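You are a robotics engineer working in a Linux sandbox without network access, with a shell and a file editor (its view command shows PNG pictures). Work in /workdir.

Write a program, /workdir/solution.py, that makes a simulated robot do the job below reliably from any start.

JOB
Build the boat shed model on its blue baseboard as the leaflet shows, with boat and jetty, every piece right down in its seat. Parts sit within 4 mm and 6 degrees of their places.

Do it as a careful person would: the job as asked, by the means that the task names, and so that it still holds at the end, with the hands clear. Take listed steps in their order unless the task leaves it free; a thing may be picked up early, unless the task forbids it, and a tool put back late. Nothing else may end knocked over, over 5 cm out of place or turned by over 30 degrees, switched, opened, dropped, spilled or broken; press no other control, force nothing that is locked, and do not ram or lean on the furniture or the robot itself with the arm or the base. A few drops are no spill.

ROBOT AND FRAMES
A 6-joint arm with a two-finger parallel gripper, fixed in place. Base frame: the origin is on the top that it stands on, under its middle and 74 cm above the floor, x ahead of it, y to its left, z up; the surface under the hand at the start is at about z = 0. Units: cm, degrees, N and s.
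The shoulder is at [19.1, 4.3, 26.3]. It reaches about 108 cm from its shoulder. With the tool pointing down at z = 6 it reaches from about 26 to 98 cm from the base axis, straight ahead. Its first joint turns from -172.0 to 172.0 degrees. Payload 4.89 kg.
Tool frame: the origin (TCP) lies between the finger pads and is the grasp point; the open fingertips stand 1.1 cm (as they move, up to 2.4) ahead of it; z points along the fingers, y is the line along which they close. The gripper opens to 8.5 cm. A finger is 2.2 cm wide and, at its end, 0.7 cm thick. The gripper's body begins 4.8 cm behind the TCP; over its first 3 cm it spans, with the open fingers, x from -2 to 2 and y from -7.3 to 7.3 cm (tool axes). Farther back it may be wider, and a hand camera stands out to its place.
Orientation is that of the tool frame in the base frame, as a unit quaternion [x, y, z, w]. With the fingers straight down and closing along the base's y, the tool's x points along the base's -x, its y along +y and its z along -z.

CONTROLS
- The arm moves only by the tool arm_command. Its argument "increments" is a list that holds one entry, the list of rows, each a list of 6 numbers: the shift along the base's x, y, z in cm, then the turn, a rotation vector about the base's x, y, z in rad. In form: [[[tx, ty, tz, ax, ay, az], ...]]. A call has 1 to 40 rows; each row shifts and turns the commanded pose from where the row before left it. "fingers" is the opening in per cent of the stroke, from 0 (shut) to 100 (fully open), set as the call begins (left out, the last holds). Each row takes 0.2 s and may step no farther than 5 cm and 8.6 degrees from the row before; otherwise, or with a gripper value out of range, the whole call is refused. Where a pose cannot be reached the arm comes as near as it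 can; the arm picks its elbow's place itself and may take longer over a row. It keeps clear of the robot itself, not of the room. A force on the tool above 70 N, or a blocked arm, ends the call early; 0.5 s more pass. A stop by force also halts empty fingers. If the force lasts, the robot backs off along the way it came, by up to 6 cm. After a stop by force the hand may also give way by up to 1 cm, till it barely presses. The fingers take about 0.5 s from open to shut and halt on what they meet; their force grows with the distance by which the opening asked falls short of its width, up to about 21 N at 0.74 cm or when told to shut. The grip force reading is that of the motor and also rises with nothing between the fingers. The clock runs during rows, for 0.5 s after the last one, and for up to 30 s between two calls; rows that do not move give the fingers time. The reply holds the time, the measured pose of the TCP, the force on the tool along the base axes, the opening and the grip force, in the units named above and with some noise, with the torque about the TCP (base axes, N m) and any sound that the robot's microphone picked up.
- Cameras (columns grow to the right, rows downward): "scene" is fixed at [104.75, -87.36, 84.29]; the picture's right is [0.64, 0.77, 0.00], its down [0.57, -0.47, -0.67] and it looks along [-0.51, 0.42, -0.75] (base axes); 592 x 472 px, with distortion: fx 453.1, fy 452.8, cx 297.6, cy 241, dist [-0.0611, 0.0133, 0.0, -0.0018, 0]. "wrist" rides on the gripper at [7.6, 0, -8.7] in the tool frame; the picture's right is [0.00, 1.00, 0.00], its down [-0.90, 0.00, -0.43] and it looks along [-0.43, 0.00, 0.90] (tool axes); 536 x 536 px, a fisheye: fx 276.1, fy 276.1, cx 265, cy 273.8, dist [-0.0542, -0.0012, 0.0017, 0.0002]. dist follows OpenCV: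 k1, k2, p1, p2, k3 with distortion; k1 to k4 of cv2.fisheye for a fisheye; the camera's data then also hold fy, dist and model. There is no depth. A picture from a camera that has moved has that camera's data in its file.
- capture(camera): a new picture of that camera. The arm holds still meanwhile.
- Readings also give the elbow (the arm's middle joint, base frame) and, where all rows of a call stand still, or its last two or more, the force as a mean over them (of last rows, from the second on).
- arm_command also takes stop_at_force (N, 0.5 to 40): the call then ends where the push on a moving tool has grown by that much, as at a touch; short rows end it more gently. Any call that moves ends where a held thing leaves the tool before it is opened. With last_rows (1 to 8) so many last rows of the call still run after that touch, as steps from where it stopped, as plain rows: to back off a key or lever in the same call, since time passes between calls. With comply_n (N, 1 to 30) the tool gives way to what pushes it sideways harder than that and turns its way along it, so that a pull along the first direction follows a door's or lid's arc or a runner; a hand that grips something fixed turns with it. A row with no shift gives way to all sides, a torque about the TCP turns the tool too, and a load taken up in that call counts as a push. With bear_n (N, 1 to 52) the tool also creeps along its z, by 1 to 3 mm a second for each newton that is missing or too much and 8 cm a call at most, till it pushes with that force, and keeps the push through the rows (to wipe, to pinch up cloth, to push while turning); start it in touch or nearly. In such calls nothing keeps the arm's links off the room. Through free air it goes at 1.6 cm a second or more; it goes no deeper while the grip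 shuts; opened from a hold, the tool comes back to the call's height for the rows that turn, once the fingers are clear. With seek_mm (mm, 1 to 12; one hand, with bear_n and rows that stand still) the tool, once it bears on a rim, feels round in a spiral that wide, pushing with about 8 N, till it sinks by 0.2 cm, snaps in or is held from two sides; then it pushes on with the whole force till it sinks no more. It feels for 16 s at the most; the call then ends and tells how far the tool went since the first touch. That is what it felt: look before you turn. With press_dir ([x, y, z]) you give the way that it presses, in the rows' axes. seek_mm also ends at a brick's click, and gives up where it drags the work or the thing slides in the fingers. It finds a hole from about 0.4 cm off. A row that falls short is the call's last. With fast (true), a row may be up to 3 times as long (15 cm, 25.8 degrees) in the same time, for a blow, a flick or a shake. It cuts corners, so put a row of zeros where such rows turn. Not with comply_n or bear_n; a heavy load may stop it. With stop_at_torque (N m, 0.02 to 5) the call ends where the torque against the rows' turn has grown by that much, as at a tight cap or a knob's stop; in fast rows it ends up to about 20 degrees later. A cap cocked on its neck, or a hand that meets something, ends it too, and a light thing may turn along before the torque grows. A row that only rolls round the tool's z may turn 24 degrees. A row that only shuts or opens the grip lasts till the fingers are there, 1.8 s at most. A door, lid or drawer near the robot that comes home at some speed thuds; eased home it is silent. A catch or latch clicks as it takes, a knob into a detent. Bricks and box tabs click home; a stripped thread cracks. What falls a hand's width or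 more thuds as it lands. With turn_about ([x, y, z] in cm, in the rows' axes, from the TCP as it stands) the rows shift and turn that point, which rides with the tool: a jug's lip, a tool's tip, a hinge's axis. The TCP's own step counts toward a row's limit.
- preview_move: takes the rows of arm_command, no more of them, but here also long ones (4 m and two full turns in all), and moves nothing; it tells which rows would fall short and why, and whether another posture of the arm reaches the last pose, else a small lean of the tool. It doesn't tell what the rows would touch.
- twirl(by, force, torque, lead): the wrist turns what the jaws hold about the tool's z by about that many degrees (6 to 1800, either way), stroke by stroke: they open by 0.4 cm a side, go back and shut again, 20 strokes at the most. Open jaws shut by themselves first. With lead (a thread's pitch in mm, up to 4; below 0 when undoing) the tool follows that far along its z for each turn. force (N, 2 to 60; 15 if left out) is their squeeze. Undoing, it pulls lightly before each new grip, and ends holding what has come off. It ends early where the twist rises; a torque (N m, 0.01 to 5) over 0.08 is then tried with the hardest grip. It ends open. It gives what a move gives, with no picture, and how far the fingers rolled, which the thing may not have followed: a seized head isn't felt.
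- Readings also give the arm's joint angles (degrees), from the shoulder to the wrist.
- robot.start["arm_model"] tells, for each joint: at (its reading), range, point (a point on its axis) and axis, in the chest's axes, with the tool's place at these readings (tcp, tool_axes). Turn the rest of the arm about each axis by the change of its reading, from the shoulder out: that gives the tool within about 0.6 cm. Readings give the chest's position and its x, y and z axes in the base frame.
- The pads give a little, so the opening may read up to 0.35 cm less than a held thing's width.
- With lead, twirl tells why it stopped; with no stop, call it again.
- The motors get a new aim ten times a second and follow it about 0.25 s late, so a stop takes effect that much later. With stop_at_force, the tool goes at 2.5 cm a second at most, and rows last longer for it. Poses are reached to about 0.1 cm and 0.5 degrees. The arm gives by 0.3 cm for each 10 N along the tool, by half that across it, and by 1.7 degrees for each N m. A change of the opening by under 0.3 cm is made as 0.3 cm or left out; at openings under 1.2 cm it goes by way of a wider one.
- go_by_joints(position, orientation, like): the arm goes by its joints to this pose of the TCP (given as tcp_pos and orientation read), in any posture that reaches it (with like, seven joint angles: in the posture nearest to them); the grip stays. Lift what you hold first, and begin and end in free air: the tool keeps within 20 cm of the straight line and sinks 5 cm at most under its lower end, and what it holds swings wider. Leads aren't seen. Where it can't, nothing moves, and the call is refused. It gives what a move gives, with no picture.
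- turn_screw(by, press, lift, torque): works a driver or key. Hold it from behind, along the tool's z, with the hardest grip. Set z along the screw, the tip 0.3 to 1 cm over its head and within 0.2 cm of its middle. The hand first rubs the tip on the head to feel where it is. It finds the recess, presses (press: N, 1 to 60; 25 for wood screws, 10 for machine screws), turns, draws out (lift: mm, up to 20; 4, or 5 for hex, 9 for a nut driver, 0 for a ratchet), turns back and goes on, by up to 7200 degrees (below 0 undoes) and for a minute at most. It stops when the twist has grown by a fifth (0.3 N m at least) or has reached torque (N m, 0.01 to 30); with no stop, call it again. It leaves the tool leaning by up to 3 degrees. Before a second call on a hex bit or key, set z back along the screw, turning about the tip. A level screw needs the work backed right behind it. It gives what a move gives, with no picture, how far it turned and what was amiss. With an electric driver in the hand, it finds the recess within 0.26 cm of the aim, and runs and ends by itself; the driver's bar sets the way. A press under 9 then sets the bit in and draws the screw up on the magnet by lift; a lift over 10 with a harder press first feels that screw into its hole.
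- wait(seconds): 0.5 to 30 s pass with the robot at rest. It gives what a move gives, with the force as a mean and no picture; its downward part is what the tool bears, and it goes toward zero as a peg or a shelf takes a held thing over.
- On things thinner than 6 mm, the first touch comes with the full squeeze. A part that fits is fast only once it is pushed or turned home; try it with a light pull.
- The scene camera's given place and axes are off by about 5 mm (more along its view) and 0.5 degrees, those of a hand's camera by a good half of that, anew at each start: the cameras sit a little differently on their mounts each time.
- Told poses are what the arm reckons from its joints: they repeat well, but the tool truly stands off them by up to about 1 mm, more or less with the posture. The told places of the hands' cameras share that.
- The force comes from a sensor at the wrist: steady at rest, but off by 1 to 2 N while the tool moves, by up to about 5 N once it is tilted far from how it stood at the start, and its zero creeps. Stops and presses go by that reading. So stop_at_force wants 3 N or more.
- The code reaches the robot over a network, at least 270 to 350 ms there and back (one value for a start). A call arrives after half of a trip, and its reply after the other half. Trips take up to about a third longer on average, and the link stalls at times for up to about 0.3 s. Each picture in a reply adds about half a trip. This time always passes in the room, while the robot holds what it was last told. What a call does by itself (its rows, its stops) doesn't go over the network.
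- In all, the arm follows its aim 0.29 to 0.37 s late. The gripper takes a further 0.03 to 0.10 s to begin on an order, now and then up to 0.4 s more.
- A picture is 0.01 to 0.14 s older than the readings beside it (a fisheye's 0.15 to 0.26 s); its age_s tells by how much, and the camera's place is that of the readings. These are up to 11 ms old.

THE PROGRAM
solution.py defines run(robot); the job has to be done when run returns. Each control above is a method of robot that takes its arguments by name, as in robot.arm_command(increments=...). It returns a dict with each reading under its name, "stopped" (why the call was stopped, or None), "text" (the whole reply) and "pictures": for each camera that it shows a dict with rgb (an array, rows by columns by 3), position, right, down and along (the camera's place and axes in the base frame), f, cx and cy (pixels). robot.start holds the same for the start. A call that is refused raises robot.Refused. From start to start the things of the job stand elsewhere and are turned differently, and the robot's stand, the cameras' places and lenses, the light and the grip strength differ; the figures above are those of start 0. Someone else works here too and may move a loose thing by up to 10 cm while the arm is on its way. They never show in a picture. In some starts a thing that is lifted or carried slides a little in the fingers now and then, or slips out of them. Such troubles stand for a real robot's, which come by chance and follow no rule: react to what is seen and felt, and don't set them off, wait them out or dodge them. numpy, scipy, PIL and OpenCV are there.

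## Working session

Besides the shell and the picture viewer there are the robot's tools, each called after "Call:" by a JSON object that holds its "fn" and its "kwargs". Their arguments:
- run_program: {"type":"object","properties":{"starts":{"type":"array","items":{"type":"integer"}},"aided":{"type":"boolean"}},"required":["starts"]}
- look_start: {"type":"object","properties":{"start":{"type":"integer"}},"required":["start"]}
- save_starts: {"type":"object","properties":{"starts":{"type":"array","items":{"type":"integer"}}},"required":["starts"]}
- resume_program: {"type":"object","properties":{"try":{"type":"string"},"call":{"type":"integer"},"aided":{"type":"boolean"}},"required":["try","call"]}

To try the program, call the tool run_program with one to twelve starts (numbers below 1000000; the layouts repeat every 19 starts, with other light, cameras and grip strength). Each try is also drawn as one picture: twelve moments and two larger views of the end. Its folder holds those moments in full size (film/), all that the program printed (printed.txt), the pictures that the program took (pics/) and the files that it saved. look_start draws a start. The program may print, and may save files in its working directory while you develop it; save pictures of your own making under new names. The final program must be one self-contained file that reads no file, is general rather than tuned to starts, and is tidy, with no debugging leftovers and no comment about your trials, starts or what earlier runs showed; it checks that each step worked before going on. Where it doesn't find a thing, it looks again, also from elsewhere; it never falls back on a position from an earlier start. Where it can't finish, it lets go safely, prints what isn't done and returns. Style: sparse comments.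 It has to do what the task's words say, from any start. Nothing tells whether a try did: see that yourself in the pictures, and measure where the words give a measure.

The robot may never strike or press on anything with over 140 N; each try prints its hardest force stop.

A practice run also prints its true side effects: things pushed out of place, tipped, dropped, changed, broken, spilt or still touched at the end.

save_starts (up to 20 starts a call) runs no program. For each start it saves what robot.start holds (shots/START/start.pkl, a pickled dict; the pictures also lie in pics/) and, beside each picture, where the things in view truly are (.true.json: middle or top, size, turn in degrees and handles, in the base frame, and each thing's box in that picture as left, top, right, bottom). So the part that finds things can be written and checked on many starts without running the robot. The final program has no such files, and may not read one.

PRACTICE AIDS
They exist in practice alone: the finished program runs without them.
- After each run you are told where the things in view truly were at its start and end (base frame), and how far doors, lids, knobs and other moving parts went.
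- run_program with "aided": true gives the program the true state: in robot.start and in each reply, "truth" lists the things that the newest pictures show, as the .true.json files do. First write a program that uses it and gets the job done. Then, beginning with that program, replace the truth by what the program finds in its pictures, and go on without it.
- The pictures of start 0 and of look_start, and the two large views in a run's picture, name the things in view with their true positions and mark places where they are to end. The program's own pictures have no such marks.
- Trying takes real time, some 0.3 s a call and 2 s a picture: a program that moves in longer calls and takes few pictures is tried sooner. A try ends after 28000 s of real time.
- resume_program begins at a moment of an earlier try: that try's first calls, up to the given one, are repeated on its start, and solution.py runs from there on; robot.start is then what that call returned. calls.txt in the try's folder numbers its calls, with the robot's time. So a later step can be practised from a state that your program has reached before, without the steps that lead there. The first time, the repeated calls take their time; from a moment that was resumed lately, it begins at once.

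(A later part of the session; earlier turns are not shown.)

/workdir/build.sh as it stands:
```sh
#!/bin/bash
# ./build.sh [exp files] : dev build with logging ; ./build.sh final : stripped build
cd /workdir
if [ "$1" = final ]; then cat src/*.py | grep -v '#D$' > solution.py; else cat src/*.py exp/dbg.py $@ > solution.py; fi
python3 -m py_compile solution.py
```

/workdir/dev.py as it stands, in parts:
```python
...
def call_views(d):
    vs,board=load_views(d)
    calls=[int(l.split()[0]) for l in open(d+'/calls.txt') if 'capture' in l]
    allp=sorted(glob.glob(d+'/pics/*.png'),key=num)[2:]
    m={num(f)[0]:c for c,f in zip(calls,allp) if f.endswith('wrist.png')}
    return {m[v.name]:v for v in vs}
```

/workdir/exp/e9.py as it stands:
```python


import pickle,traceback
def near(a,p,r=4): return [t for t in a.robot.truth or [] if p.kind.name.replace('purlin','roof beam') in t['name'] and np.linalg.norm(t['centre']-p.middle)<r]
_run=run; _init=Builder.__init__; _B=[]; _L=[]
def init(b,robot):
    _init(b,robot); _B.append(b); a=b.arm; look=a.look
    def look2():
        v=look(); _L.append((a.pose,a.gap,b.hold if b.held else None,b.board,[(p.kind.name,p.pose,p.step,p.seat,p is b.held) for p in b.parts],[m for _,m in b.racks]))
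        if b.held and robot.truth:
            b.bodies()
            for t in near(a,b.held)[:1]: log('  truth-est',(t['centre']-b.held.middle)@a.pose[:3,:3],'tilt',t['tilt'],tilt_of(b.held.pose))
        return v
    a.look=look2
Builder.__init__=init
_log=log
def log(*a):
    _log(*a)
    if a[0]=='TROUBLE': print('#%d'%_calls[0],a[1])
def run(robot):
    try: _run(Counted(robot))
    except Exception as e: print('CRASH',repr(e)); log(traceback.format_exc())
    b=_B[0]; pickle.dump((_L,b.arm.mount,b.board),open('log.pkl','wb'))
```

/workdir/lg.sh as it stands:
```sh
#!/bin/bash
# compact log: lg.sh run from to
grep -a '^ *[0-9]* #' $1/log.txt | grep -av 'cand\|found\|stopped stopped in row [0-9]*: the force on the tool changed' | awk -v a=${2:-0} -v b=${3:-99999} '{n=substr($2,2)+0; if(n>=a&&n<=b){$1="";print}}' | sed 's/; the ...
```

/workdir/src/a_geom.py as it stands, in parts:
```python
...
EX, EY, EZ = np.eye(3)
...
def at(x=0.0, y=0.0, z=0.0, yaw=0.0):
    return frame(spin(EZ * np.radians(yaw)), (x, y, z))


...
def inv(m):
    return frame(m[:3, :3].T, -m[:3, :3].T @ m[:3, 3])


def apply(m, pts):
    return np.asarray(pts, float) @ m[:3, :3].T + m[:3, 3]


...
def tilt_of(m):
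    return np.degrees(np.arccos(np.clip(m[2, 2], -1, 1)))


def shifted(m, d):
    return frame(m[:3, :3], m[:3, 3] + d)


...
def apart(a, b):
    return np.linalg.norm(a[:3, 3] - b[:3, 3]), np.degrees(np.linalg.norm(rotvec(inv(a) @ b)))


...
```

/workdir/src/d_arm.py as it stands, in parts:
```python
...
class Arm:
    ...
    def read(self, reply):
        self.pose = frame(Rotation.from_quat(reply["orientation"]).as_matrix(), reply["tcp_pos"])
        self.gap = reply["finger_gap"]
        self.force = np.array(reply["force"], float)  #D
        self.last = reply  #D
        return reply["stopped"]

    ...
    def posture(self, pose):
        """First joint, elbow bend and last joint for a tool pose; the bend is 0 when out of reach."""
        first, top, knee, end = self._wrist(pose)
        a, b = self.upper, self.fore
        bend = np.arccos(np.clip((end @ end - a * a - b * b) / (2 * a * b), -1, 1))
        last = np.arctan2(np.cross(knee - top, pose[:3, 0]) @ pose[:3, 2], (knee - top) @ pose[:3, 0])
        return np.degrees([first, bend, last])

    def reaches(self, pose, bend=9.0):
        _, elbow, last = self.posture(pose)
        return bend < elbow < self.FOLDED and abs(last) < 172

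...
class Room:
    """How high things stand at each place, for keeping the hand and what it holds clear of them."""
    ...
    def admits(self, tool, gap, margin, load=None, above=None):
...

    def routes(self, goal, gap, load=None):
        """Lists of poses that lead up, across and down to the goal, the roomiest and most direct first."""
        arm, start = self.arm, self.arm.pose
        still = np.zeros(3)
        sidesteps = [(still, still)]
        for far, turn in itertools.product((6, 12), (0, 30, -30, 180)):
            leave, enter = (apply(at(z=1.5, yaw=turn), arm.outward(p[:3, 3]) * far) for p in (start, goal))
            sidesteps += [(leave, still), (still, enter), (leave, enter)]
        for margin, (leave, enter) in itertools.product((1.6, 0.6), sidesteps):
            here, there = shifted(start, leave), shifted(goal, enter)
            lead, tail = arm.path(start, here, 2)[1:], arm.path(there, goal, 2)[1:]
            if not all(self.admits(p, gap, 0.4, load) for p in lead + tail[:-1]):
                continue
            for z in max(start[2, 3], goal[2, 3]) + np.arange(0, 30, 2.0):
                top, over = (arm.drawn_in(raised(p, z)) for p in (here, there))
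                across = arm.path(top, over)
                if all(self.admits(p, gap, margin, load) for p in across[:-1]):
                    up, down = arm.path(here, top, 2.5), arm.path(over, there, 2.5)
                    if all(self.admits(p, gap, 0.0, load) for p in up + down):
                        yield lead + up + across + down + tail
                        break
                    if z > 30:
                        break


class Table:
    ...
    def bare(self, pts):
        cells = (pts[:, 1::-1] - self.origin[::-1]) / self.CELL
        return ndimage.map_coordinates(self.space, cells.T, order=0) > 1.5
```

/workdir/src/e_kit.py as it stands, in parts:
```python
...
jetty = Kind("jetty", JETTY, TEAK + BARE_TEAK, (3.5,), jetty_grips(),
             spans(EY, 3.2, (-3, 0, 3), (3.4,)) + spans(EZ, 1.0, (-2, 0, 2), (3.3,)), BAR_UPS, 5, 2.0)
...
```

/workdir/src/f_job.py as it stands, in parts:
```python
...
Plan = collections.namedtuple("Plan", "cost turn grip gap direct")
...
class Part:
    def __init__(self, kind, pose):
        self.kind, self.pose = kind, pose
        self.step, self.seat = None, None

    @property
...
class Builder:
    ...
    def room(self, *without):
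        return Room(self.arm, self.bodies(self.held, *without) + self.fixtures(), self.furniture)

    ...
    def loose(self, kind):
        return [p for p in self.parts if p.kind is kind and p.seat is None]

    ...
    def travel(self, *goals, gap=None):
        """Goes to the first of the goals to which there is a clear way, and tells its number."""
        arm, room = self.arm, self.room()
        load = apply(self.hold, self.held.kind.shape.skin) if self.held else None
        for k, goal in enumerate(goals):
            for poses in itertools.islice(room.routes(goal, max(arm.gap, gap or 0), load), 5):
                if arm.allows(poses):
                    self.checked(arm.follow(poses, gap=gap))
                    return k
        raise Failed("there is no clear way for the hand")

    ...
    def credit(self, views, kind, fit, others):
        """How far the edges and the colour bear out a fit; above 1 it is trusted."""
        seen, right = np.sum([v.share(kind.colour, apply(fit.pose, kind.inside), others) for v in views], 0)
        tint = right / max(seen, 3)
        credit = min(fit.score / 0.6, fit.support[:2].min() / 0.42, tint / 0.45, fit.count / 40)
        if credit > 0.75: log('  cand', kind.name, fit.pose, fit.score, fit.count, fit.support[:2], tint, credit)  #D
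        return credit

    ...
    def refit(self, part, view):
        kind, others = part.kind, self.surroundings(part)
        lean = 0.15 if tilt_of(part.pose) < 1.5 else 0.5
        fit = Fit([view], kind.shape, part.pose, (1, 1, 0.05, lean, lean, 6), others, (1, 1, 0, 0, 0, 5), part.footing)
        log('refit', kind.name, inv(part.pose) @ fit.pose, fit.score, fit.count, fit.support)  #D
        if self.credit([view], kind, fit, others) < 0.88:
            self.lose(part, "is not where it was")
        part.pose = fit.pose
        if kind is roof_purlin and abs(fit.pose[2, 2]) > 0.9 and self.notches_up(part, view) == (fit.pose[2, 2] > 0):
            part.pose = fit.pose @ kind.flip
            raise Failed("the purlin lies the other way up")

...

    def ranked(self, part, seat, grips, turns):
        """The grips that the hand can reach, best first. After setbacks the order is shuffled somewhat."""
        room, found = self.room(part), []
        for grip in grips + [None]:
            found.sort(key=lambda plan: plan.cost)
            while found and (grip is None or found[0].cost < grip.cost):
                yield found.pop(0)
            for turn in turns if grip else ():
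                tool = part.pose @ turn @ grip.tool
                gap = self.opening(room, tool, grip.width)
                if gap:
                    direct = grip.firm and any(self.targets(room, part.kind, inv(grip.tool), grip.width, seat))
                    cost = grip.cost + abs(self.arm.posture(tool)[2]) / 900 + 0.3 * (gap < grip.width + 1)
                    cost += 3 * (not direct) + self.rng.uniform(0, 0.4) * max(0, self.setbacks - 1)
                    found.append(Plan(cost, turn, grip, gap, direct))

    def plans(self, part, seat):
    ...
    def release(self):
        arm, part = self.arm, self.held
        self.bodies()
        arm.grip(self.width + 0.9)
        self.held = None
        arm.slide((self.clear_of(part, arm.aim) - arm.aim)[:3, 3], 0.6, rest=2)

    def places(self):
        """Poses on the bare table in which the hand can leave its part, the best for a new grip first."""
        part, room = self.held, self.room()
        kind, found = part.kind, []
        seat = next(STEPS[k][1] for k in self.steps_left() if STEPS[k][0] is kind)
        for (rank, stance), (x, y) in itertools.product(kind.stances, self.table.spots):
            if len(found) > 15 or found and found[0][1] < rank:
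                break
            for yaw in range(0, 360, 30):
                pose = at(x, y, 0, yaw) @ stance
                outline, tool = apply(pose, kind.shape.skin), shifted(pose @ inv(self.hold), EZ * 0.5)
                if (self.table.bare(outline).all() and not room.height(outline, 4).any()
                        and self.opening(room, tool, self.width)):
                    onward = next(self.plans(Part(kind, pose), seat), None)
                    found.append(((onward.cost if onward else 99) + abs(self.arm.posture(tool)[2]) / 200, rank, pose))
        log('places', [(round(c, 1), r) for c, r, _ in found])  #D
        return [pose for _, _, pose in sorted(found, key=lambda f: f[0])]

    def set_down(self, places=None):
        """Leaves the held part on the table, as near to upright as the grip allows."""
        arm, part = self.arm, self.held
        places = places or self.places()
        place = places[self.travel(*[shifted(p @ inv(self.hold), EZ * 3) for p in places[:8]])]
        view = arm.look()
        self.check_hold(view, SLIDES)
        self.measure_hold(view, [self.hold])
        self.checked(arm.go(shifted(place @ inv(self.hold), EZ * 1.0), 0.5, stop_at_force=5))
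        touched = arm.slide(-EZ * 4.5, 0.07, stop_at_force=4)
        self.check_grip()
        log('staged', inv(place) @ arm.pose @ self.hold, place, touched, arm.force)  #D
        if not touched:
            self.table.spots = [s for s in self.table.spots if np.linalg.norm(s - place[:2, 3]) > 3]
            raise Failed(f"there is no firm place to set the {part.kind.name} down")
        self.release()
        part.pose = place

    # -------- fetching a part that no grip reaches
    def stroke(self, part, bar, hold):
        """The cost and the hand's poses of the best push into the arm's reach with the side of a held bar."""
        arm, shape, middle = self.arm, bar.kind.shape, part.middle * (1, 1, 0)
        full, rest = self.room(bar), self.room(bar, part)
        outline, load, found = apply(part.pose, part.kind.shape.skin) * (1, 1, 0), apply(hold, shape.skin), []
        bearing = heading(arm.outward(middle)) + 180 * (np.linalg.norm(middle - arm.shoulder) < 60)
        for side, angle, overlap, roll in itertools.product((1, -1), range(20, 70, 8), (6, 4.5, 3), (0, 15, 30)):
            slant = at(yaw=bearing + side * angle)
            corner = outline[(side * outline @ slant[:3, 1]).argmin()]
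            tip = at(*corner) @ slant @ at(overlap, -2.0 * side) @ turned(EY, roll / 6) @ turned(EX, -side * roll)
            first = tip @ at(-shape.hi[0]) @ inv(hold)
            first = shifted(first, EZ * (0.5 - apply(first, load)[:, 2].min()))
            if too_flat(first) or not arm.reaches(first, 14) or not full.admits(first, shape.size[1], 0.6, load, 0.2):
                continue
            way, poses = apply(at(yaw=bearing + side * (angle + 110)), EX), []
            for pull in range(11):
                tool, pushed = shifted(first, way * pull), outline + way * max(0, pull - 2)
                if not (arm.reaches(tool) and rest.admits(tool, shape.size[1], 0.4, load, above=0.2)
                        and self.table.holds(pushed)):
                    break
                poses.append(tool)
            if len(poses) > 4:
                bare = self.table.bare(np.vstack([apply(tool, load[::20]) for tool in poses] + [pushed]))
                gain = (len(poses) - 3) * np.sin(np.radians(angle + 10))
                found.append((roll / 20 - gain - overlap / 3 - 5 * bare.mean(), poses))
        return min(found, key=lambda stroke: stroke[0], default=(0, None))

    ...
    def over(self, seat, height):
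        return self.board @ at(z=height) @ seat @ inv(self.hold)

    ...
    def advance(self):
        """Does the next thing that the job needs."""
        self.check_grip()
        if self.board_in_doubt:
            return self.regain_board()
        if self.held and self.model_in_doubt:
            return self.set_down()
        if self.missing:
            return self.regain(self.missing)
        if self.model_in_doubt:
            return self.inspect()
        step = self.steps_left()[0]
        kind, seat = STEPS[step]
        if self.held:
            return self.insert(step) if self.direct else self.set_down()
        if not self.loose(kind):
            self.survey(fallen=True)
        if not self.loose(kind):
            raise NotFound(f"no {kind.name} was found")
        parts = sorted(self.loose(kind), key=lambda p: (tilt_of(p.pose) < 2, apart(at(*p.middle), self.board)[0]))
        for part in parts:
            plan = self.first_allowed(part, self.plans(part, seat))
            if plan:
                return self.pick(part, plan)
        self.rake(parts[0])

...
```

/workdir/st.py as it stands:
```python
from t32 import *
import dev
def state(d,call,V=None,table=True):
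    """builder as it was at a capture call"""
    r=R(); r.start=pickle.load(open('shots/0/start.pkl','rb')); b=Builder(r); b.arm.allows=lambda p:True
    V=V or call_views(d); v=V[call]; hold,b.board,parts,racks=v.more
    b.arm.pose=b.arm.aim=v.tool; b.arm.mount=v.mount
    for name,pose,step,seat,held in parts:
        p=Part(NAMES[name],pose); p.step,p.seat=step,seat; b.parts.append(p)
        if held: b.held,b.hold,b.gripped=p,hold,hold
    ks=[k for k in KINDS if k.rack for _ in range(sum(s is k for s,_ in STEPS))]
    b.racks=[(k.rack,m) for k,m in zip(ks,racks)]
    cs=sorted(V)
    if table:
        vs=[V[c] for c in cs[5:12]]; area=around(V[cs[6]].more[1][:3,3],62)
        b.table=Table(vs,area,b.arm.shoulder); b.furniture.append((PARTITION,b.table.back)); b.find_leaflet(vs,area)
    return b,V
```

View /workdir/tmp/o.png

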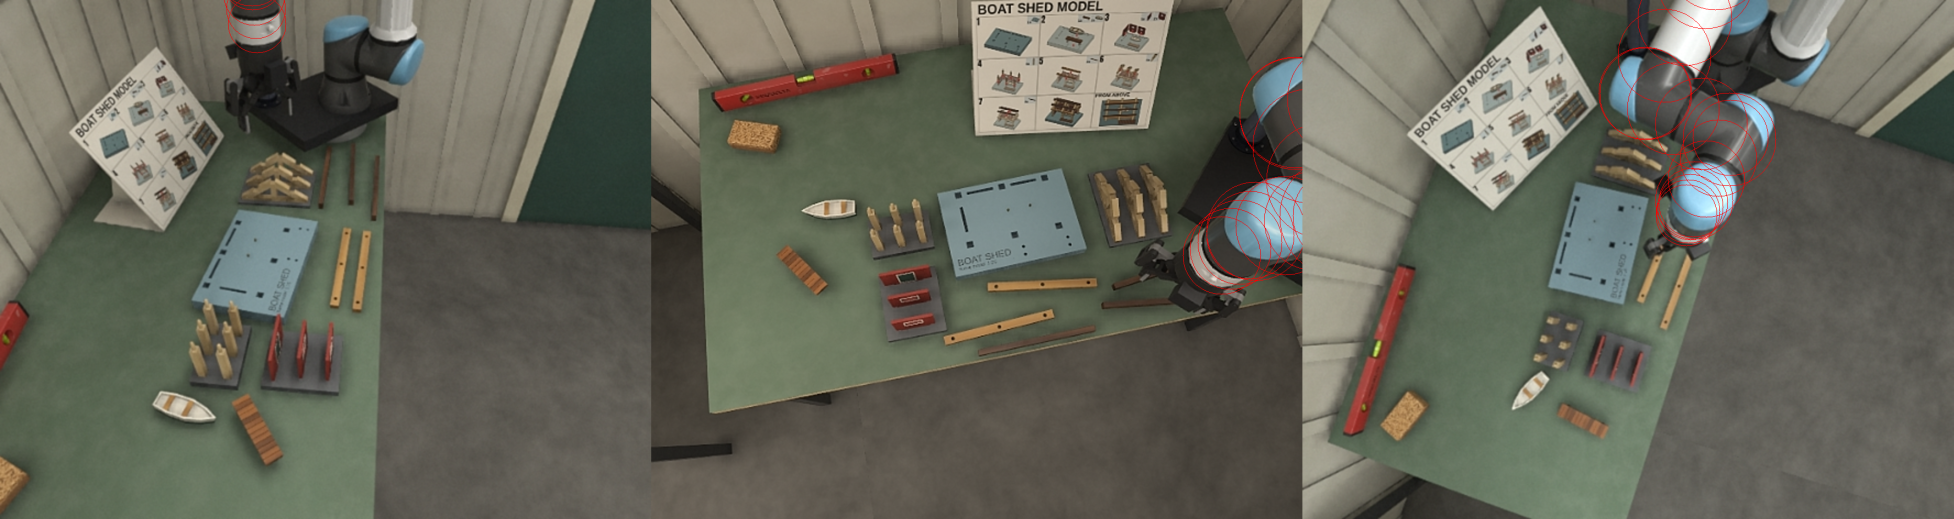

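```bash
cd /workdir; for s in 120 129; do echo == $s; ./lg.sh runs/035_start$s 30 62 170 | grep -i "refit\|found\|TROUBLE\|plan\|cand jetty" | cut -c1-170; done; echo == 125;  ./lg.sh runs/035_start125 30 200 170 | grep -i "refit\|found\|TROUBLE\|plan\|staged\|forgot\|lead" | cut -c1-170;  ./lg.sh runs/035_start125 340 356 170 | grep -v truth| cut -c1-170; echo == 131; ./lg.sh runs/035_start131 195 290 170 | grep -i "refit\|found\|TROUBLE\|plan\|staged\|preview\|forgot\|insert" | cut -c1-200
```

```text
== 120
 #39 plan jetty ((0, 0, 3.4), 0, 0, -10, 0) 5.40 False
 #42 refit jetty [0.57 0.13 -0.02 | yaw -0.0 tilt -0.0 -0.0] 0.45 245 [0.1 0.47 0.85 0.49 0.38 0.42]
 #42 TROUBLE the jetty is not where it was
 #56 plan jetty ((0, 0, 3.4), 180, -12, 10, 0) 5.40 False
 #59 refit jetty [0.02 -0.01 0.02 | yaw -0.1 tilt -0.1 -0.0] 0.82 268 [0.65 0.85 0.83 0.9 0.68 0.75]
== 129
 #39 plan jetty ((0, 0, 3.4), 0, 30, 0, 0) 5.40 False
 #42 refit jetty [-0.21 -0.29 0.00 | yaw 0.9 tilt 0.0 -0.0] 0.01 239 [0. 0. 0.01 0. 0.01 0. ]
 #42 TROUBLE the jetty is not where it was
 #55 plan jetty ((0, 0, 3.4), 0, 12, 0, 0) 5.40 True
 #58 refit jetty [-0.05 0.00 0.00 | yaw -0.2 tilt 0.1 0.0] 0.82 201 [0.67 0.87 0.84 0.82 0.7 0.79]
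== 125
 #39 plan jetty ((6.2, 0, 3.4), 0, 24, -10, 0) 5.40 False
 #42 refit jetty [-0.06 0.08 -0.00 | yaw 0.0 tilt -0.1 -0.0] 0.97 336 [0.94 0.98 0.95 0.97 0.94 0.96]
 #49 TROUBLE the jetty slipped out of the fingers
 #88 plan jetty (array([0., 1., 0.]), array([0. , 0. , 3.4]), 30, 0, 0.9, np.float64(0.49), 2) 5.40 False
 #91 refit jetty [0.00 -0.02 0.04 | yaw 0.0 tilt 0.1 0.4] 0.98 408 [0.99 0.97 0.99 0.96 1. 0.96]
 #101 staged [-0.05 -0.04 -0.02 | yaw -0.3 tilt -0.0 0.0] [24.56 -68.92 3.81 | yaw -60.0 tilt -0.2 -0.1] stopped in row 18: the force on the tool changed by as much as wa
 #104 plan jetty (array([0., 1., 0.]), array([0. , 0. , 3.4]), 45, 0, 0.15, np.float64(0.55), 1) 5.40 False
 #107 refit jetty [-0.09 -0.03 -0.02 | yaw -0.1 tilt 0.0 -0.1] 0.95 382 [0.91 0.96 0.93 0.93 0.95 0.95]
 #117 staged [0.06 0.04 -0.04 | yaw -0.1 tilt 0.1 0.3] [21.03 -66.62 6.48 | yaw -150.1 tilt -28.6 49.6] stopped in row 19: the force on the tool changed by as much as was
 #120 plan jetty ((0, 0, 3.4), 0, -42, 0, 0) 5.40 False
 #123 refit jetty [0.02 0.11 0.03 | yaw 0.1 tilt 0.2 -0.2] 1.00 162 [1. 1. 1. 1. 1. 1.]
 #123 TROUBLE the jetty is not where it was
 #136 plan jetty ((0, 0, 3.4), 0, -42, 0, 0) 5.40 False
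 #139 refit jetty [-0.00 0.04 -0.01 | yaw -0.0 tilt 0.1 0.0] 0.99 162 [1. 0.99 1. 0.99 1. 0.99]
 #139 TROUBLE the jetty is not where it was
 #165 plan jetty ((0, 0, 3.4), 180, 42, 0, 0) 5.40 False
 #168 refit jetty [-0.01 -0.02 0.01 | yaw 0.1 tilt -0.2 -0.0] 1.00 162 [1. 1. 1. 1. 1. 1.]
 #168 TROUBLE the jetty is not where it was
 #181 plan jetty ((-1.8, 0, 3.4), 0, -42, 0, 0) 5.40 False
 #184 refit jetty [-0.04 0.04 -0.00 | yaw 0.0 tilt 0.1 0.1] 0.99 178 [0.99 0.97 1. 0.92 1. 0.97]
 #194 staged [-0.03 0.06 0.14 | yaw -0.0 tilt -0.1 -0.4] [16.05 -60.43 -0.10 | yaw 120.0 tilt 0.0 0.0] stopped in row 17: the force on the tool changed by as much as was 
 #197 plan jetty ((0, 0, 3.4), 0, 0, 0, 0) 5.40 True
 #200 refit jetty [-0.12 0.06 0.06 | yaw -0.1 tilt 0.1 -0.0] 1.00 193 [1. 1. 1. 1. 1. 1.]
 #340 refit window wall [-0.01 0.04 0.10 | yaw -0.0 tilt -1.4 0.1] 0.81 377 [0.77 0.92 0.88 0.86 0.86 0.84]
 #343 gripped 7.20 [ 0.1 0.1 -2.4] [-0.03 -0.02 -0.02 | yaw 0.0 tilt 0.2 0.4]
 #345 measured [-0.1 0.12 0.03 0.19 1.28 0.52] 0.75 259
 #345 measured [-0.1 0.12 0.03 0.11 1.05 0.6 ] 0.73 277
 #345 places [(np.float64(24.5), 1), (np.float64(24.2), 1), (np.float64(31.6), 1), (np.float64(31.7), 1), (np.float64(31.8), 1), (np.float64(24.9), 1), (np.float64(24.3),
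 #346 preview would fall short: row 29, 30, 31, 32, 33 (row 29: the arm would meet the robot's body; short by 1.1 cm and 4.0 degrees; no clear posture reaches the last po
 #347 preview would fall short: row 32, 33, 34, 35, 36 (row 32: the arm would meet the robot's body; short by 1.3 cm and 4.0 degrees; no clear posture reaches the last po
 #349 aim reset 0.55 0.18
 #349 stopped fell short [ 0.1 -0.1 -1.1]
 #349 TROUBLE the hand was held up on its way
 #350 aim reset 9.07 0.16
 #350 stopped fell short [ 0. -0.1 -0.8]
 #350 places [(np.float64(24.6), 1), (np.float64(24.4), 1), (np.float64(31.6), 1), (np.float64(31.7), 1), (np.float64(31.8), 1), (np.float64(25.0), 1), (np.float64(24.5),
 #351 preview would fall short: row 2 (row 2: the arm would meet the robot's body; short by 0.5 cm and 0.0 degrees; no clear posture reaches the last pose from here; it d
 #352 preview would fall short: row 6 (row 6: the arm would meet the robot's body; short by 0.5 cm and 0.0 degrees; no clear posture reaches the last pose from here; it d
 #353 preview would fall short: row 7 (row 7: the arm would meet the robot's body; short by 0.6 cm and 0.0 degrees; no clear posture reaches the last pose from here; it d
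 #354 preview would fall short: row 9 (row 9: the arm would meet the robot's body; short by 0.6 cm and 0.0 degrees; no clear posture reaches the last pose from here; it d
 #355 preview would fall short: row 6 (row 6: the arm would meet the robot's body; short by 0.5 cm and 0.0 degrees; no clear posture reaches the last pose from here; it d
== 131
 #196 refit jetty [0.08 -0.09 -0.06 | yaw 0.5 tilt -0.8 -0.1] 0.92 422 [0.96 0.91 0.99 0.89 0.98 0.89]
 #206 staged [0.11 -0.01 -0.05 | yaw 0.1 tilt -0.1 0.1] [18.44 -60.14 6.48 | yaw 60.1 tilt 49.6 -28.6] stopped in row 17: the force on the tool changed by as much as was 
 #209 plan jetty ((0, 0, 3.4), 0, 36, 0, 0) 5.40 False
 #210 preview would fall short: row 1, 2, 3 (row 1: the arm would meet the robot's body; short by 2.0 cm and 0.0 degrees; another posture of the arm reaches the last pose
 #211 preview would fall short: row 1, 2, 3 (row 1: the arm would meet the robot's body; short by 2.0 cm and 0.0 degrees; another posture of the arm reaches the last pose
 #212 preview would fall short: row 1, 2, 3 (row 1: the arm would meet the robot's body; short by 2.0 cm and 0.0 degrees; another posture of the arm reaches the last pose
 #213 preview would fall short: row 1, 2, 3 (row 1: the arm would meet the robot's body; short by 2.0 cm and 0.0 degrees; another posture of the arm reaches the last pose
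 #214 preview would fall short: row 1, 2, 3, 4, 5 (row 1: the arm would meet the robot's body; short by 3.1 cm and 0.0 degrees; another posture of the arm reaches the las
 #215 preview would fall short: row 1, 2, 3 (row 1: the arm would meet the robot's body; short by 2.0 cm and 0.0 degrees; another posture of the arm reaches the last pose
 #216 preview would fall short: row 1, 2, 3 (row 1: the arm would meet the robot's body; short by 2.0 cm and 0.0 degrees; another posture of the arm reaches the last pose
 #217 preview would fall short: row 1, 2, 3 (row 1: the arm would meet the robot's body; short by 2.0 cm and 0.0 degrees; another posture of the arm reaches the last pose
 #218 preview would fall short: row 1, 2, 3 (row 1: the arm would meet the robot's body; short by 2.0 cm and 0.0 degrees; another posture of the arm reaches the last pose
 #219 preview would fall short: row 1, 2, 3, 4, 5, 21 (row 1: the arm would meet the robot's body; short by 3.1 cm and 0.0 degrees; another posture of the arm reaches the
 #220 preview would fall short: row 1, 2, 3 (row 1: the arm would meet the robot's body; short by 2.0 cm and 0.0 degrees; another posture of the arm reaches the last pose
 #221 preview would fall short: row 1, 2, 3 (row 1: the arm would meet the robot's body; short by 2.0 cm and 0.0 degrees; another posture of the arm reaches the last pose
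 #222 preview would fall short: row 1, 2, 3 (row 1: the arm would meet the robot's body; short by 2.0 cm and 0.0 degrees; another posture of the arm reaches the last pose
 #223 preview would fall short: row 1, 2, 3 (row 1: the arm would meet the robot's body; short by 2.0 cm and 0.0 degrees; another posture of the arm reaches the last pose
 #224 preview would fall short: row 1, 2, 3, 4, 5, 20, 21 (row 1: the arm would meet the robot's body; short by 3.1 cm and 0.0 degrees; another posture of the arm reaches
 #224 TROUBLE there is no clear way for the hand
 #225 plan jetty ((0, 0, 3.4), 180, 36, 0, 0) 5.40 False
 #226 preview would fall short: row 1, 2, 3 (row 1: the arm would meet the robot's body; short by 4.0 cm and 0.0 degrees; another posture of the arm reaches the last pose
 #227 preview would fall short: row 1, 2, 3 (row 1: the arm would meet the robot's body; short by 4.0 cm and 0.0 degrees; another posture of the arm reaches the last pose
 #228 preview would fall short: row 1, 2, 3 (row 1: the arm would meet the robot's body; short by 4.0 cm and 0.0 degrees; another posture of the arm reaches the last pose
 #229 preview would fall short: row 1, 2, 3 (row 1: the arm would meet the robot's body; short by 4.0 cm and 0.0 degrees; another posture of the arm reaches the last pose
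 #230 preview would fall short: row 1, 2, 3, 4, 5, 6, 7 (row 1: the arm would meet the robot's body; short by 4.6 cm and 0.0 degrees; another posture of the arm reaches t
 #231 preview would fall short: row 1, 2, 3 (row 1: the arm would meet the robot's body; short by 4.0 cm and 0.0 degrees; another posture of the arm reaches the last pose
 #232 preview would fall short: row 1, 2, 3 (row 1: the arm would meet the robot's body; short by 4.0 cm and 0.0 degrees; another posture of the arm reaches the last pose
 #233 preview would fall short: row 1, 2, 3 (row 1: the arm would meet the robot's body; short by 4.0 cm and 0.0 degrees; another posture of the arm reaches the last pose
 #234 preview would fall short: row 1, 2, 3 (row 1: the arm would meet the robot's body; short by 4.0 cm and 0.0 degrees; another posture of the arm reaches the last pose
 #235 preview would fall short: row 1, 2, 3, 4, 5, 6 (row 1: the arm would meet the robot's body; short by 4.6 cm and 0.0 degrees; another posture of the arm reaches the 
 #236 preview would fall short: row 1, 2, 3 (row 1: the arm would meet the robot's body; short by 4.0 cm and 0.0 degrees; another posture of the arm reaches the last pose
 #237 preview would fall short: row 1, 2, 3 (row 1: the arm would meet the robot's body; short by 2.0 cm and 0.0 degrees; another posture of the arm reaches the last pose
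 #238 preview would fall short: row 1, 2, 3 (row 1: the arm would meet the robot's body; short by 2.0 cm and 0.0 degrees; another posture of the arm reaches the last pose
 #239 preview would fall short: row 1, 2, 3, 4 (row 1: the arm would meet the robot's body; short by 2.0 cm and 0.0 degrees; another posture of the arm reaches the last p
 #240 preview would fall short: row 1, 2, 3, 4, 5, 6 (row 1: the arm would meet the robot's body; short by 4.6 cm and 0.0 degrees; another posture of the arm reaches the 
 #240 TROUBLE there is no clear way for the hand
 #241 plan jetty ((0, 0, 3.4), 0, 36, 0, 0) 5.40 False
 #242 preview would fall short: row 1, 2, 3 (row 1: the arm would meet the robot's body; short by 2.0 cm and 0.0 degrees; another posture of the arm reaches the last pose
 #243 preview would fall short: row 1, 2, 3 (row 1: the arm would meet the robot's body; short by 2.0 cm and 0.0 degrees; another posture of the arm reaches the last pose
 #244 preview would fall short: row 1, 2, 3 (row 1: the arm would meet the robot's body; short by 2.0 cm and 0.0 degrees; another posture of the arm reaches the last pose
 #245 preview would fall short: row 1, 2, 3 (row 1: the arm would meet the robot's body; short by 2.0 cm and 0.0 degrees; another posture of the arm reaches the last pose
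 #246 preview would fall short: row 1, 2, 3, 4, 5 (row 1: the arm would meet the robot's body; short by 3.1 cm and 0.0 degrees; another posture of the arm reaches the las
 #247 preview would fall short: row 1, 2, 3 (row 1: the arm would meet the robot's body; short by 2.0 cm and 0.0 degrees; another posture of the arm reaches the last pose
 #248 preview would fall short: row 1, 2, 3 (row 1: the arm would meet the robot's body; short by 2.0 cm and 0.0 degrees; another posture of the arm reaches the last pose
 #249 preview would fall short: row 1, 2, 3 (row 1: the arm would meet the robot's body; short by 2.0 cm and 0.0 degrees; another posture of the arm reaches the last pose
 #250 preview would fall short: row 1, 2, 3 (row 1: the arm would meet the robot's body; short by 2.0 cm and 0.0 degrees; another posture of the arm reaches the last pose
 #251 preview would fall short: row 1, 2, 3, 4, 5, 21 (row 1: the arm would meet the robot's body; short by 3.1 cm and 0.0 degrees; another posture of the arm reaches the
 #252 preview would fall short: row 1, 2, 3 (row 1: the arm would meet the robot's body; short by 2.0 cm and 0.0 degrees; another posture of the arm reaches the last pose
 #253 preview would fall short: row 1, 2, 3 (row 1: the arm would meet the robot's body; short by 2.0 cm and 0.0 degrees; another posture of the arm reaches the last pose
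 #254 preview would fall short: row 1, 2, 3 (row 1: the arm would meet the robot's body; short by 2.0 cm and 0.0 degrees; another posture of the arm reaches the last pose
 #255 preview would fall short: row 1, 2, 3 (row 1: the arm would meet the robot's body; short by 2.0 cm and 0.0 degrees; another posture of the arm reaches the last pose
 #256 preview would fall short: row 1, 2, 3, 4, 5, 20, 21 (row 1: the arm would meet the robot's body; short by 3.1 cm and 0.0 degrees; another posture of the arm reaches
 #256 TROUBLE there is no clear way for the hand
 #257 preview would fall short: row 1, 2 (row 1: the arm would meet the robot's body; short by 2.5 cm and 0.0 degrees; another posture of the arm reaches the last pose)
 #258 preview would fall short: row 1, 2 (row 1: the arm would meet the robot's body; short by 2.5 cm and 0.0 degrees; another posture of the arm reaches the last pose)
 #271 plan jetty ((0, 0, 3.4), 180, 42, 0, 0) 5.40 False
 #274 refit jetty [0.04 0.02 0.05 | yaw 0.0 tilt -0.0 -0.2] 0.99 162 [1. 0.99 1. 0.99 1. 0.99]
 #284 staged [0.02 -0.04 0.17 | yaw 0.0 tilt -0.1 0.1] [20.13 -61.11 -0.10 | yaw -30.0 tilt 0.0 0.0] stopped in row 16: the force on the tool changed by as much as was as
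 #287 plan jetty ((0, 0, 3.4), 180, 6, 0, 0) 5.40 True
 #290 refit jetty [0.02 -0.07 0.07 | yaw 0.1 tilt -0.1 0.0] 1.00 162 [1. 1. 1. 1. 1. 1.]
```

```bash
cd /workdir; sed -n '207,210p;257,262p' runs/035_start131/calls.txt | cut -c1-420; echo; grep -h "preview" runs/035_start131/log.txt | sed -n '1p;50,52p' | cut -c1-330; ./lg.sh runs/035_start125 355 385 250 | grep -v "truth\|cand"| cut -c1-200 | head -30
```

```text
207 591.9 s arm_command
208 595.1 s arm_command
209 596.0 s preview_move
210 596.5 s preview_move
257 618.6 s preview_move
258 619.0 s preview_move
259 619.5 s preview_move
260 625.9 s arm_command
261 626.3 s capture
262 626.9 s preview_move

 557 #210 preview would fall short: row 1, 2, 3 (row 1: the arm would meet the robot's body; short by 2.0 cm and 0.0 degrees; another posture of the arm reaches the last pose)
 #355 preview would fall short: row 6 (row 6: the arm would meet the robot's body; short by 0.5 cm and 0.0 degrees; no clear posture reaches the last pose from here; it does with the tool turned by [9
 #359 hold [-0.04 -0.07 0.24 -0.03 0.18 -0.03] 0.74 243 [0.79 0.92 0.62]
 #359 hold [ 0.06 -0.28 0.73 -0.06 -1.76 -0.03] 0.83 300 [0.86 0.79 0.9 ]
 #359 SLID
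 #359 measured [ 0.03 -0.08 0.15 -1.16 -0.18 -0.06] 0.85 303
 #361 staged [0.44 0.02 -0.08 | yaw -0.3 tilt 0.0 -0.0] [12.41 -58.33 4.10 | yaw 59.9 tilt 49.6 -28.6] stopped in row 25: the force on the tool changed by as much as was asked
 #364 plan window wall (array([0., 1., 0.]), array([0. , 0. , 7.4]), 45, 180, 0.05, np.float64(5.39), 0) 2.80 False
 #367 refit window wall [0.04 0.05 -0.26 | yaw 0.4 tilt -0.3 0.6] 0.86 234 [0.74 0.91 0.56 0.89 0.93 0.92]
 #370 refit window wall [0.02 -0.03 0.01 | yaw -0.4 tilt -0.3 0.4] 0.78 234 [0.75 0.81 0.56 0.82 0.95 0.76]
 #373 gripped 0.60 [ 0.3 -1.6 0.3] [0.09 0.01 0.08 | yaw -0.1 tilt 0.5 0.1]
 #375 measured [ 0.01 0.02 0.06 1.51 0.39 -0.19] 0.96 198
 #375 measured [ 0.01 0.02 0.06 1.51 0.39 -0.19] 0.96 198
 #375 places [(np.float64(1.1), 0), (np.float64(0.9), 0), (np.float64(0.7), 0), (np.float64(0.3), 0), (np.float64(0.2), 0), (np.float64(0.3), 0), (np.float64(0.5), 0), (np.float64(0.9), 0), (np.float6
 #378 hold [ 0.01 -0.1 0.05 0.06 0.09 -0.01] 0.55 120 [0.88 0.7 0.76]
 #378 hold [ 0.04 -0.1 -0.1 0.04 1.67 -0.01] 0.55 127 [0.35 0.74 0.87]
 #378 measured [ 0.13 0.19 -0.16 -0.31 1.47 -4.3 ] 0.69 198
 #380 staged [-0.07 -0.03 0.18 | yaw -0.1 tilt 0.4 0.1] [24.55 -68.93 0.00 | yaw -90.0 tilt 0.0 0.0] stopped in row 16: the force on the tool changed by as much as was asked
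 #383 plan window wall ((0, 0, 6.0), 180, 0, 0.0, 0.0) 2.80 True
```

```bash
cd /workdir; for d in runs/03[1-5]_*; do n=$(grep -c "meet the robot" $d/log.txt); m=$(grep -c "no clear way\|held up" $d/log.txt); s=${d##*start}; echo -n "$s(L$((s%19))):$n/$m "; done; echo; grep -h "preview" runs/03[1-5]_*/log.txt | sed 's/.*(row [0-9]*: //; s/;.*//' | sort | uniq -c
```

```text
104(L9):5/0 105(L10):0/0 106(L11):0/0 107(L12):4/0 108(L13):11/0 109(L14):9/0 110(L15):2/0 111(L16):6/0 112(L17):7/0 113(L18):2/0 114(L0):12/0 115(L1):1/0 103(L8):9/0 105(L10):2/0 113(L18):2/0 94(L18):5/11 97(L2):3/0 99(L4):2/0 94(L18):0/0 116(L2):0/0 117(L3):2/0 118(L4):5/0 119(L5):2/0 120(L6):0/0 121(L7):4/0 122(L8):0/0 123(L9):6/0 124(L10):0/0 125(L11):0/0 126(L12):4/0 127(L13):4/0 116(L2):3/0 120(L6):3/0 125(L11):7/1 126(L12):0/1 128(L14):4/0 129(L15):2/0 130(L16):5/0 131(L17):49/3 132(L18):2/0 133(L0):13/0 134(L1):2/0 135(L2):3/0 
    202 the arm would meet the robot's body
```

```bash
cd /workdir; python3 - <<'E'
s=open('src/d_arm.py').read()
old='itertools.product((6, 12), (0, 30, -30, 180))'
assert old in s
s=s.replace(old,'itertools.product((6, 12), (0, 30, -30, 90, -90, 180))')
open('src/d_arm.py','w').write(s)
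s=open('src/f_job.py').read()
def rep(old,new):
    global s
    assert s.count(old)==1,old
    s=s.replace(old,new)
rep('''        for k, goal in enumerate(goals):
            for poses in itertools.islice(room.routes(goal, max(arm.gap, gap or 0), load), 5):
''','''        routes = [room.routes(goal, max(arm.gap, gap or 0), load) for goal in goals]
        for k in list(range(len(goals))) * 6:
            for poses in itertools.islice(routes[k], 5):
''')
rep('''        self.step, self.seat = None, None
''','''        self.step, self.seat, self.handled = None, None, False
''')
rep('''        self.release()
        part.pose = place
''','''        self.release()
        part.pose, part.handled = place, True
''')
rep('''        parts = sorted(self.loose(kind), key=lambda p: (tilt_of(p.pose) < 2, apart(at(*p.middle), self.board)[0]))
''','''        parts = sorted(self.loose(kind),
                       key=lambda p: (not p.handled, tilt_of(p.pose) < 2, apart(at(*p.middle), self.board)[0]))
''')
rep('''        if self.credit([view], kind, fit, others) < 0.88:
''','''        if self.credit([view], kind, fit, others) < 0.88 and (fit.score < 0.85 or fit.count < 100):
''')
rep('''                found.append((roll / 20 - gain - overlap / 3 - 5 * bare.mean(), poses))
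''','''                found.append((roll / 20 - gain - overlap / 3 - 5 * bare.mean() + self.whim(), poses))
''')
rep('''                    cost += 3 * (not direct) + self.rng.uniform(0, 0.4) * max(0, self.setbacks - 1)
                    found.append(Plan(cost, turn, grip, gap, direct))
''','''                    found.append(Plan(cost + 3 * (not direct) + self.whim(), turn, grip, gap, direct))
''')
rep('''    def ranked(self, part, seat, grips, turns):
        """The grips that the hand can reach, best first. After setbacks the order is shuffled somewhat."""
''','''    def whim(self):
        """A random cost that keeps a way which has failed from being chosen over and over."""
        return self.rng.uniform(0, 0.4) * max(0, self.setbacks - 1)

    def ranked(self, part, seat, grips, turns):
        """The grips that the hand can reach, best first."""
''')
rep('''        part, room = self.held, self.room()
        kind, found = part.kind, []
''','''        part, room, empty = self.held, self.room(), Room(self.arm, [], self.furniture)
        kind, found = part.kind, []
''')
rep('''                    found.append(((onward.cost if onward else 99) + abs(self.arm.posture(tool)[2]) / 200, rank, pose))
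''','''                    cost = (onward.cost if onward else 99) + abs(self.arm.posture(tool)[2]) / 200
                    found.append((cost + 0.4 * empty.hemmed_in(tool), rank, pose))
''')
open('src/f_job.py','w').write(s)
s=open('src/d_arm.py').read()
rep('''    def routes(self, goal, gap, load=None):
''','''    def hemmed_in(self, tool):
        """In how many of six level directions the hand lacks a hand's width of room."""
        moved = [shifted(tool, apply(at(yaw=yaw), EX * 9) + EZ * 2) for yaw in range(0, 360, 60)]
        return sum(not (self.arm.reaches(pose) and self.admits(pose, 4, 0.2)) for pose in moved)

    def routes(self, goal, gap, load=None):
''')
open('src/d_arm.py','w').write(s)
E
./build.sh exp/e9.py; cat > t82.py <<'E'
from st import *
import time
for run,calls in (('035_start126',(45,47,87,325,343)),('035_start125',(99,115,192,345,375)),('035_start131',(204,282))):
    V=call_views('runs/'+run)
    for c in calls:
        c=min((k for k in V if k>=c and any(p[4] for p in V[k].more[2])),default=None)
        b,_=state('runs/'+run,c,V); b.width=abs(V[c].gap) if hasattr(V[c],'gap') else 1.8
        t=time.time(); import dev; dev.log=lambda *a:None
        ps=b.places(); e=Room(b.arm,[],b.furniture)
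        print(run,c,b.held.kind.name,round(time.time()-t,1),[(p[:2,3].round().tolist(),e.hemmed_in(shifted(p@inv(b.hold),EZ*.5))) for p in ps[:5]],len(ps))
E
OMP_NUM_THREADS=1 python3 t82.py 2>&1 | grep -v "^leaflet\|^places"
```

```text
035_start126 47 jetty 3.7 [([24.0, -68.0], 0), ([21.0, -63.0], 1), ([15.0, -66.0], 1), ([21.0, -63.0], 0), ([24.0, -68.0], 0)] 20
035_start126 47 jetty 3.6 [([24.0, -68.0], 0), ([21.0, -63.0], 1), ([15.0, -66.0], 1), ([21.0, -63.0], 0), ([24.0, -68.0], 0)] 20
035_start126 87 boat 0.6 [([21.0, -63.0], 2), ([24.0, -68.0], 2), ([24.0, -68.0], 2), ([21.0, -63.0], 2), ([24.0, -68.0], 2)] 18
035_start126 328 beam 1.4 [([30.0, -76.0], 1), ([30.0, -76.0], 1), ([35.0, -79.0], 2), ([30.0, -76.0], 2), ([24.0, -68.0], 2)] 16
035_start126 346 beam 0.1 [([15.0, -66.0], 4)] 1
035_start125 99 jetty 8.8 [([25.0, -69.0], 1), ([25.0, -69.0], 0), ([25.0, -69.0], 0), ([20.0, -65.0], 2), ([16.0, -60.0], 2)] 16
035_start125 115 jetty 13.3 [([18.0, -61.0], 0), ([21.0, -67.0], 2), ([22.0, -66.0], 0), ([17.0, -62.0], 2), ([15.0, -59.0], 2)] 19
035_start125 192 jetty 0.5 [([20.0, -65.0], 0), ([25.0, -69.0], 0), ([20.0, -65.0], 0), ([24.0, -75.0], 0), ([24.0, -75.0], 0)] 16
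035_start125 345 window wall 12.6 [([12.0, -58.0], 0), ([25.0, -75.0], 0), ([12.0, -63.0], 0), ([14.0, -64.0], 2), ([16.0, -67.0], 1)] 19
035_start125 375 window wall 0.6 [([20.0, -65.0], 0), ([16.0, -60.0], 0), ([25.0, -69.0], 0), ([16.0, -60.0], 0), ([20.0, -65.0], 0)] 19
035_start131 204 jetty 16.7 [([19.0, -59.0], 1), ([22.0, -62.0], 0), ([18.0, -60.0], 3), ([23.0, -65.0], 2), ([25.0, -68.0], 3)] 20
035_start131 282 jetty 0.6 [([28.0, -71.0], 0), ([24.0, -67.0], 0), ([22.0, -74.0], 0), ([28.0, -71.0], 0), ([22.0, -74.0], 0)] 17
```

```bash
cd /workdir; cat mkres.py; cat exp/e11.py; cat exp/p.py; grep -n capture runs/035_start131/calls.txt | awk '$1>190' | sed -n 1,200p | awk -F: '$1>195 && $1<275' | head
```

```text
from st import *
import base64,zlib
d,c=sys.argv[1],int(sys.argv[2]); b,V=state(d,c)
mount=pickle.load(open(d+'/log.pkl','rb'))[1]
S=dict(fu=[m for _,m in b.furniture],more=V[c].more,mount=mount,table=b.table.__dict__,gap=round(float(V[c].blockers[0][0].solids[2][:,1].max()*-2-.04),2))
S['table']['space']=S['table']['space'].astype(np.float32).round(1)
open('exp/state.py','w').write('''

import pickle,base64,zlib
def restore(robot):
    S=pickle.loads(zlib.decompress(base64.b64decode(%r)))
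    b=Builder(robot); b.arm.mount[:]=S['mount']; hold,b.board,parts,racks=S['more']; N={k.name:k for k in KINDS}
    for name,pose,step,seat,held in parts:
        p=Part(N[name],pose); p.step,p.seat=step,seat; b.parts.append(p)
        if held: b.held,b.hold,b.gripped,b.width,b.direct=p,hold,hold,b.arm.gap,True
    ks=[k for k in KINDS if k.rack for _ in range(sum(s is k for s,_ in STEPS))]
    b.racks=[(k.rack,m) for k,m in zip(ks,racks)]
    b.table=Table.__new__(Table); b.table.__dict__.update(S['table']); b.home=upright((34,-44,35),180)
    b.furniture=list(zip((STAND,PARTITION,LEAFLET),S['fu']))
    return b
'''%base64.b64encode(zlib.compress(pickle.dumps(S))).decode())


def _run(robot):
    b=restore(robot); b.calibrate=lambda:None; sv=b.survey; b.survey=lambda fallen: sv(fallen) if fallen else None
    LOSE(b)
    steps=b.steps_left
    b.steps_left=lambda: [k for k in steps() if k<UPTO]
    try: b.build()
    except (Failed,NotFound) as e: print('STOP',e)
    b.steps_left=steps; b.withdraw(); print(b.steps_left())
UPTO=16
def LOSE(b):
    pass
196:196 547.5 s capture
201:201 559.1 s capture
204:204 582.7 s capture
261:261 626.3 s capture
264:264 632.0 s capture
267:267 637.4 s capture
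270:270 643.1 s capture
274:274 648.9 s capture
```

```bash
cd /workdir; OMP_NUM_THREADS=1 python3 mkres.py runs/035_start131 204; cat > exp/p.py <<'E'
UPTO=1
def LOSE(b):
    p=b.held; b.held=None
    up=jetty.stances[1][1] if False else None
    pose=pickle.loads(POSE); p.pose=pose
E
cat > t83.py <<'E'
from st import *
V=call_views('runs/035_start131'); v=V[261]
p=[p for p in v.more[2] if p[0]=='jetty'][0][1]; print(p.round(2))
s=open('exp/p.py').read()+'POSE=%r\n'%pickle.dumps(p); open('exp/p.py','w').write(s)
E
OMP_NUM_THREADS=1 python3 t83.py; ./build.sh exp/state.py exp/e9.py exp/e11.py exp/p.py
```

```text
leaflet pos [  3.313 -49.235   0.   ] yaw -145.39 tilt [ 0. -0.] 0.91 202
[[  0.    -0.5    0.87  18.44]
 [  0.    -0.87  -0.5  -60.14]
 [  1.     0.     0.     6.48]
 [  0.     0.     0.     1.  ]]
```

Call:
{"fn": "resume_program", "kwargs": {"try": "035_start131", "call": 208, "aided": true}}

```text
start 131: the program ran to its end; ended at 696 s after 71 calls; force stops 0; side effects: none; picture: runs/036_start131/film.png
truly, at the start (base frame, cm): boat shed baseboard middle [34.7, -49.0, 1.9], turned 138.0 degrees; model post middle [52.6, -75.0, 6.2], turned 135.0 degrees; model post middle [49.2, -71.7, 6.2], turned 135.0 degrees; model post middle [45.9, -68.4, 6.2], turned 135.0 degrees; model post middle [56.0, -71.6, 6.2], turned 135.0 degrees; model post middle [52.6, -68.3, 6.2], turned 135.0 degrees; model post middle [49.3, -65.0, 6.2], turned 135.0 degrees; model window wall middle [65.8, -55.1, 4.7], turned 135.0 degrees; model window wall middle [62.2, -58.7, 4.7], turned 135.0 degrees; model door wall middle [58.7, -62.2, 4.7], turned 135.0 degrees; model rowing boat middle [55.4, -89.1, 1.2], turned 92.0 degrees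; model jetty middle [69.4, -77.8, 1.9], turned -167.0 degrees; model wall beam middle [57.1, -39.1, 0.6], turned -32.0 degrees; model wall beam middle [45.0, -38.2, 0.6], turned 127.0 degrees; model roof truss middle [19.5, -35.0, 3.8], turned 135.0 degrees; model roof truss middle [15.6, -31.1, 3.8], turned 135.0 degrees
truly, at the end (base frame, cm): boat shed baseboard middle [34.7, -49.0, 1.9], turned 138.0 degrees; model post middle [52.6, -75.0, 6.2], turned 135.0 degrees; model post middle [49.2, -71.7, 6.2], turned 135.0 degrees; model post middle [45.9, -68.4, 6.2], turned 135.0 degrees; model post middle [56.0, -71.6, 6.2], turned 135.0 degrees; model post middle [52.6, -68.3, 6.2], turned 135.0 degrees; model post middle [49.3, -65.0, 6.2], turned 135.0 degrees; model window wall middle [65.8, -55.1, 4.7], turned 135.0 degrees; model window wall middle [62.2, -58.7, 4.7], turned 135.0 degrees; model door wall middle [58.7, -62.2, 4.7], turned 135.0 degrees; model rowing boat middle [55.4, -89.1, 1.2], turned 92.0 degrees; model jetty middle [35.0, -39.4, 2.9], turned -42.0 degrees; model wall beam middle [57.1, -39.1, 0.6], turned -32.0 degrees; model wall beam middle [44.8, -38.1, 0.6], turned 125.0 degrees; model roof truss middle [19.5, -35.0, 3.8], turned 135.0 degrees; model roof truss middle [15.6, -31.1, 3.8], turned 135.0 degrees
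[1, 2, 3, 4, 5, 6, 7, 8, 9, 10, 11, 12, 13, 14, 15, 16, 17, 18]
```

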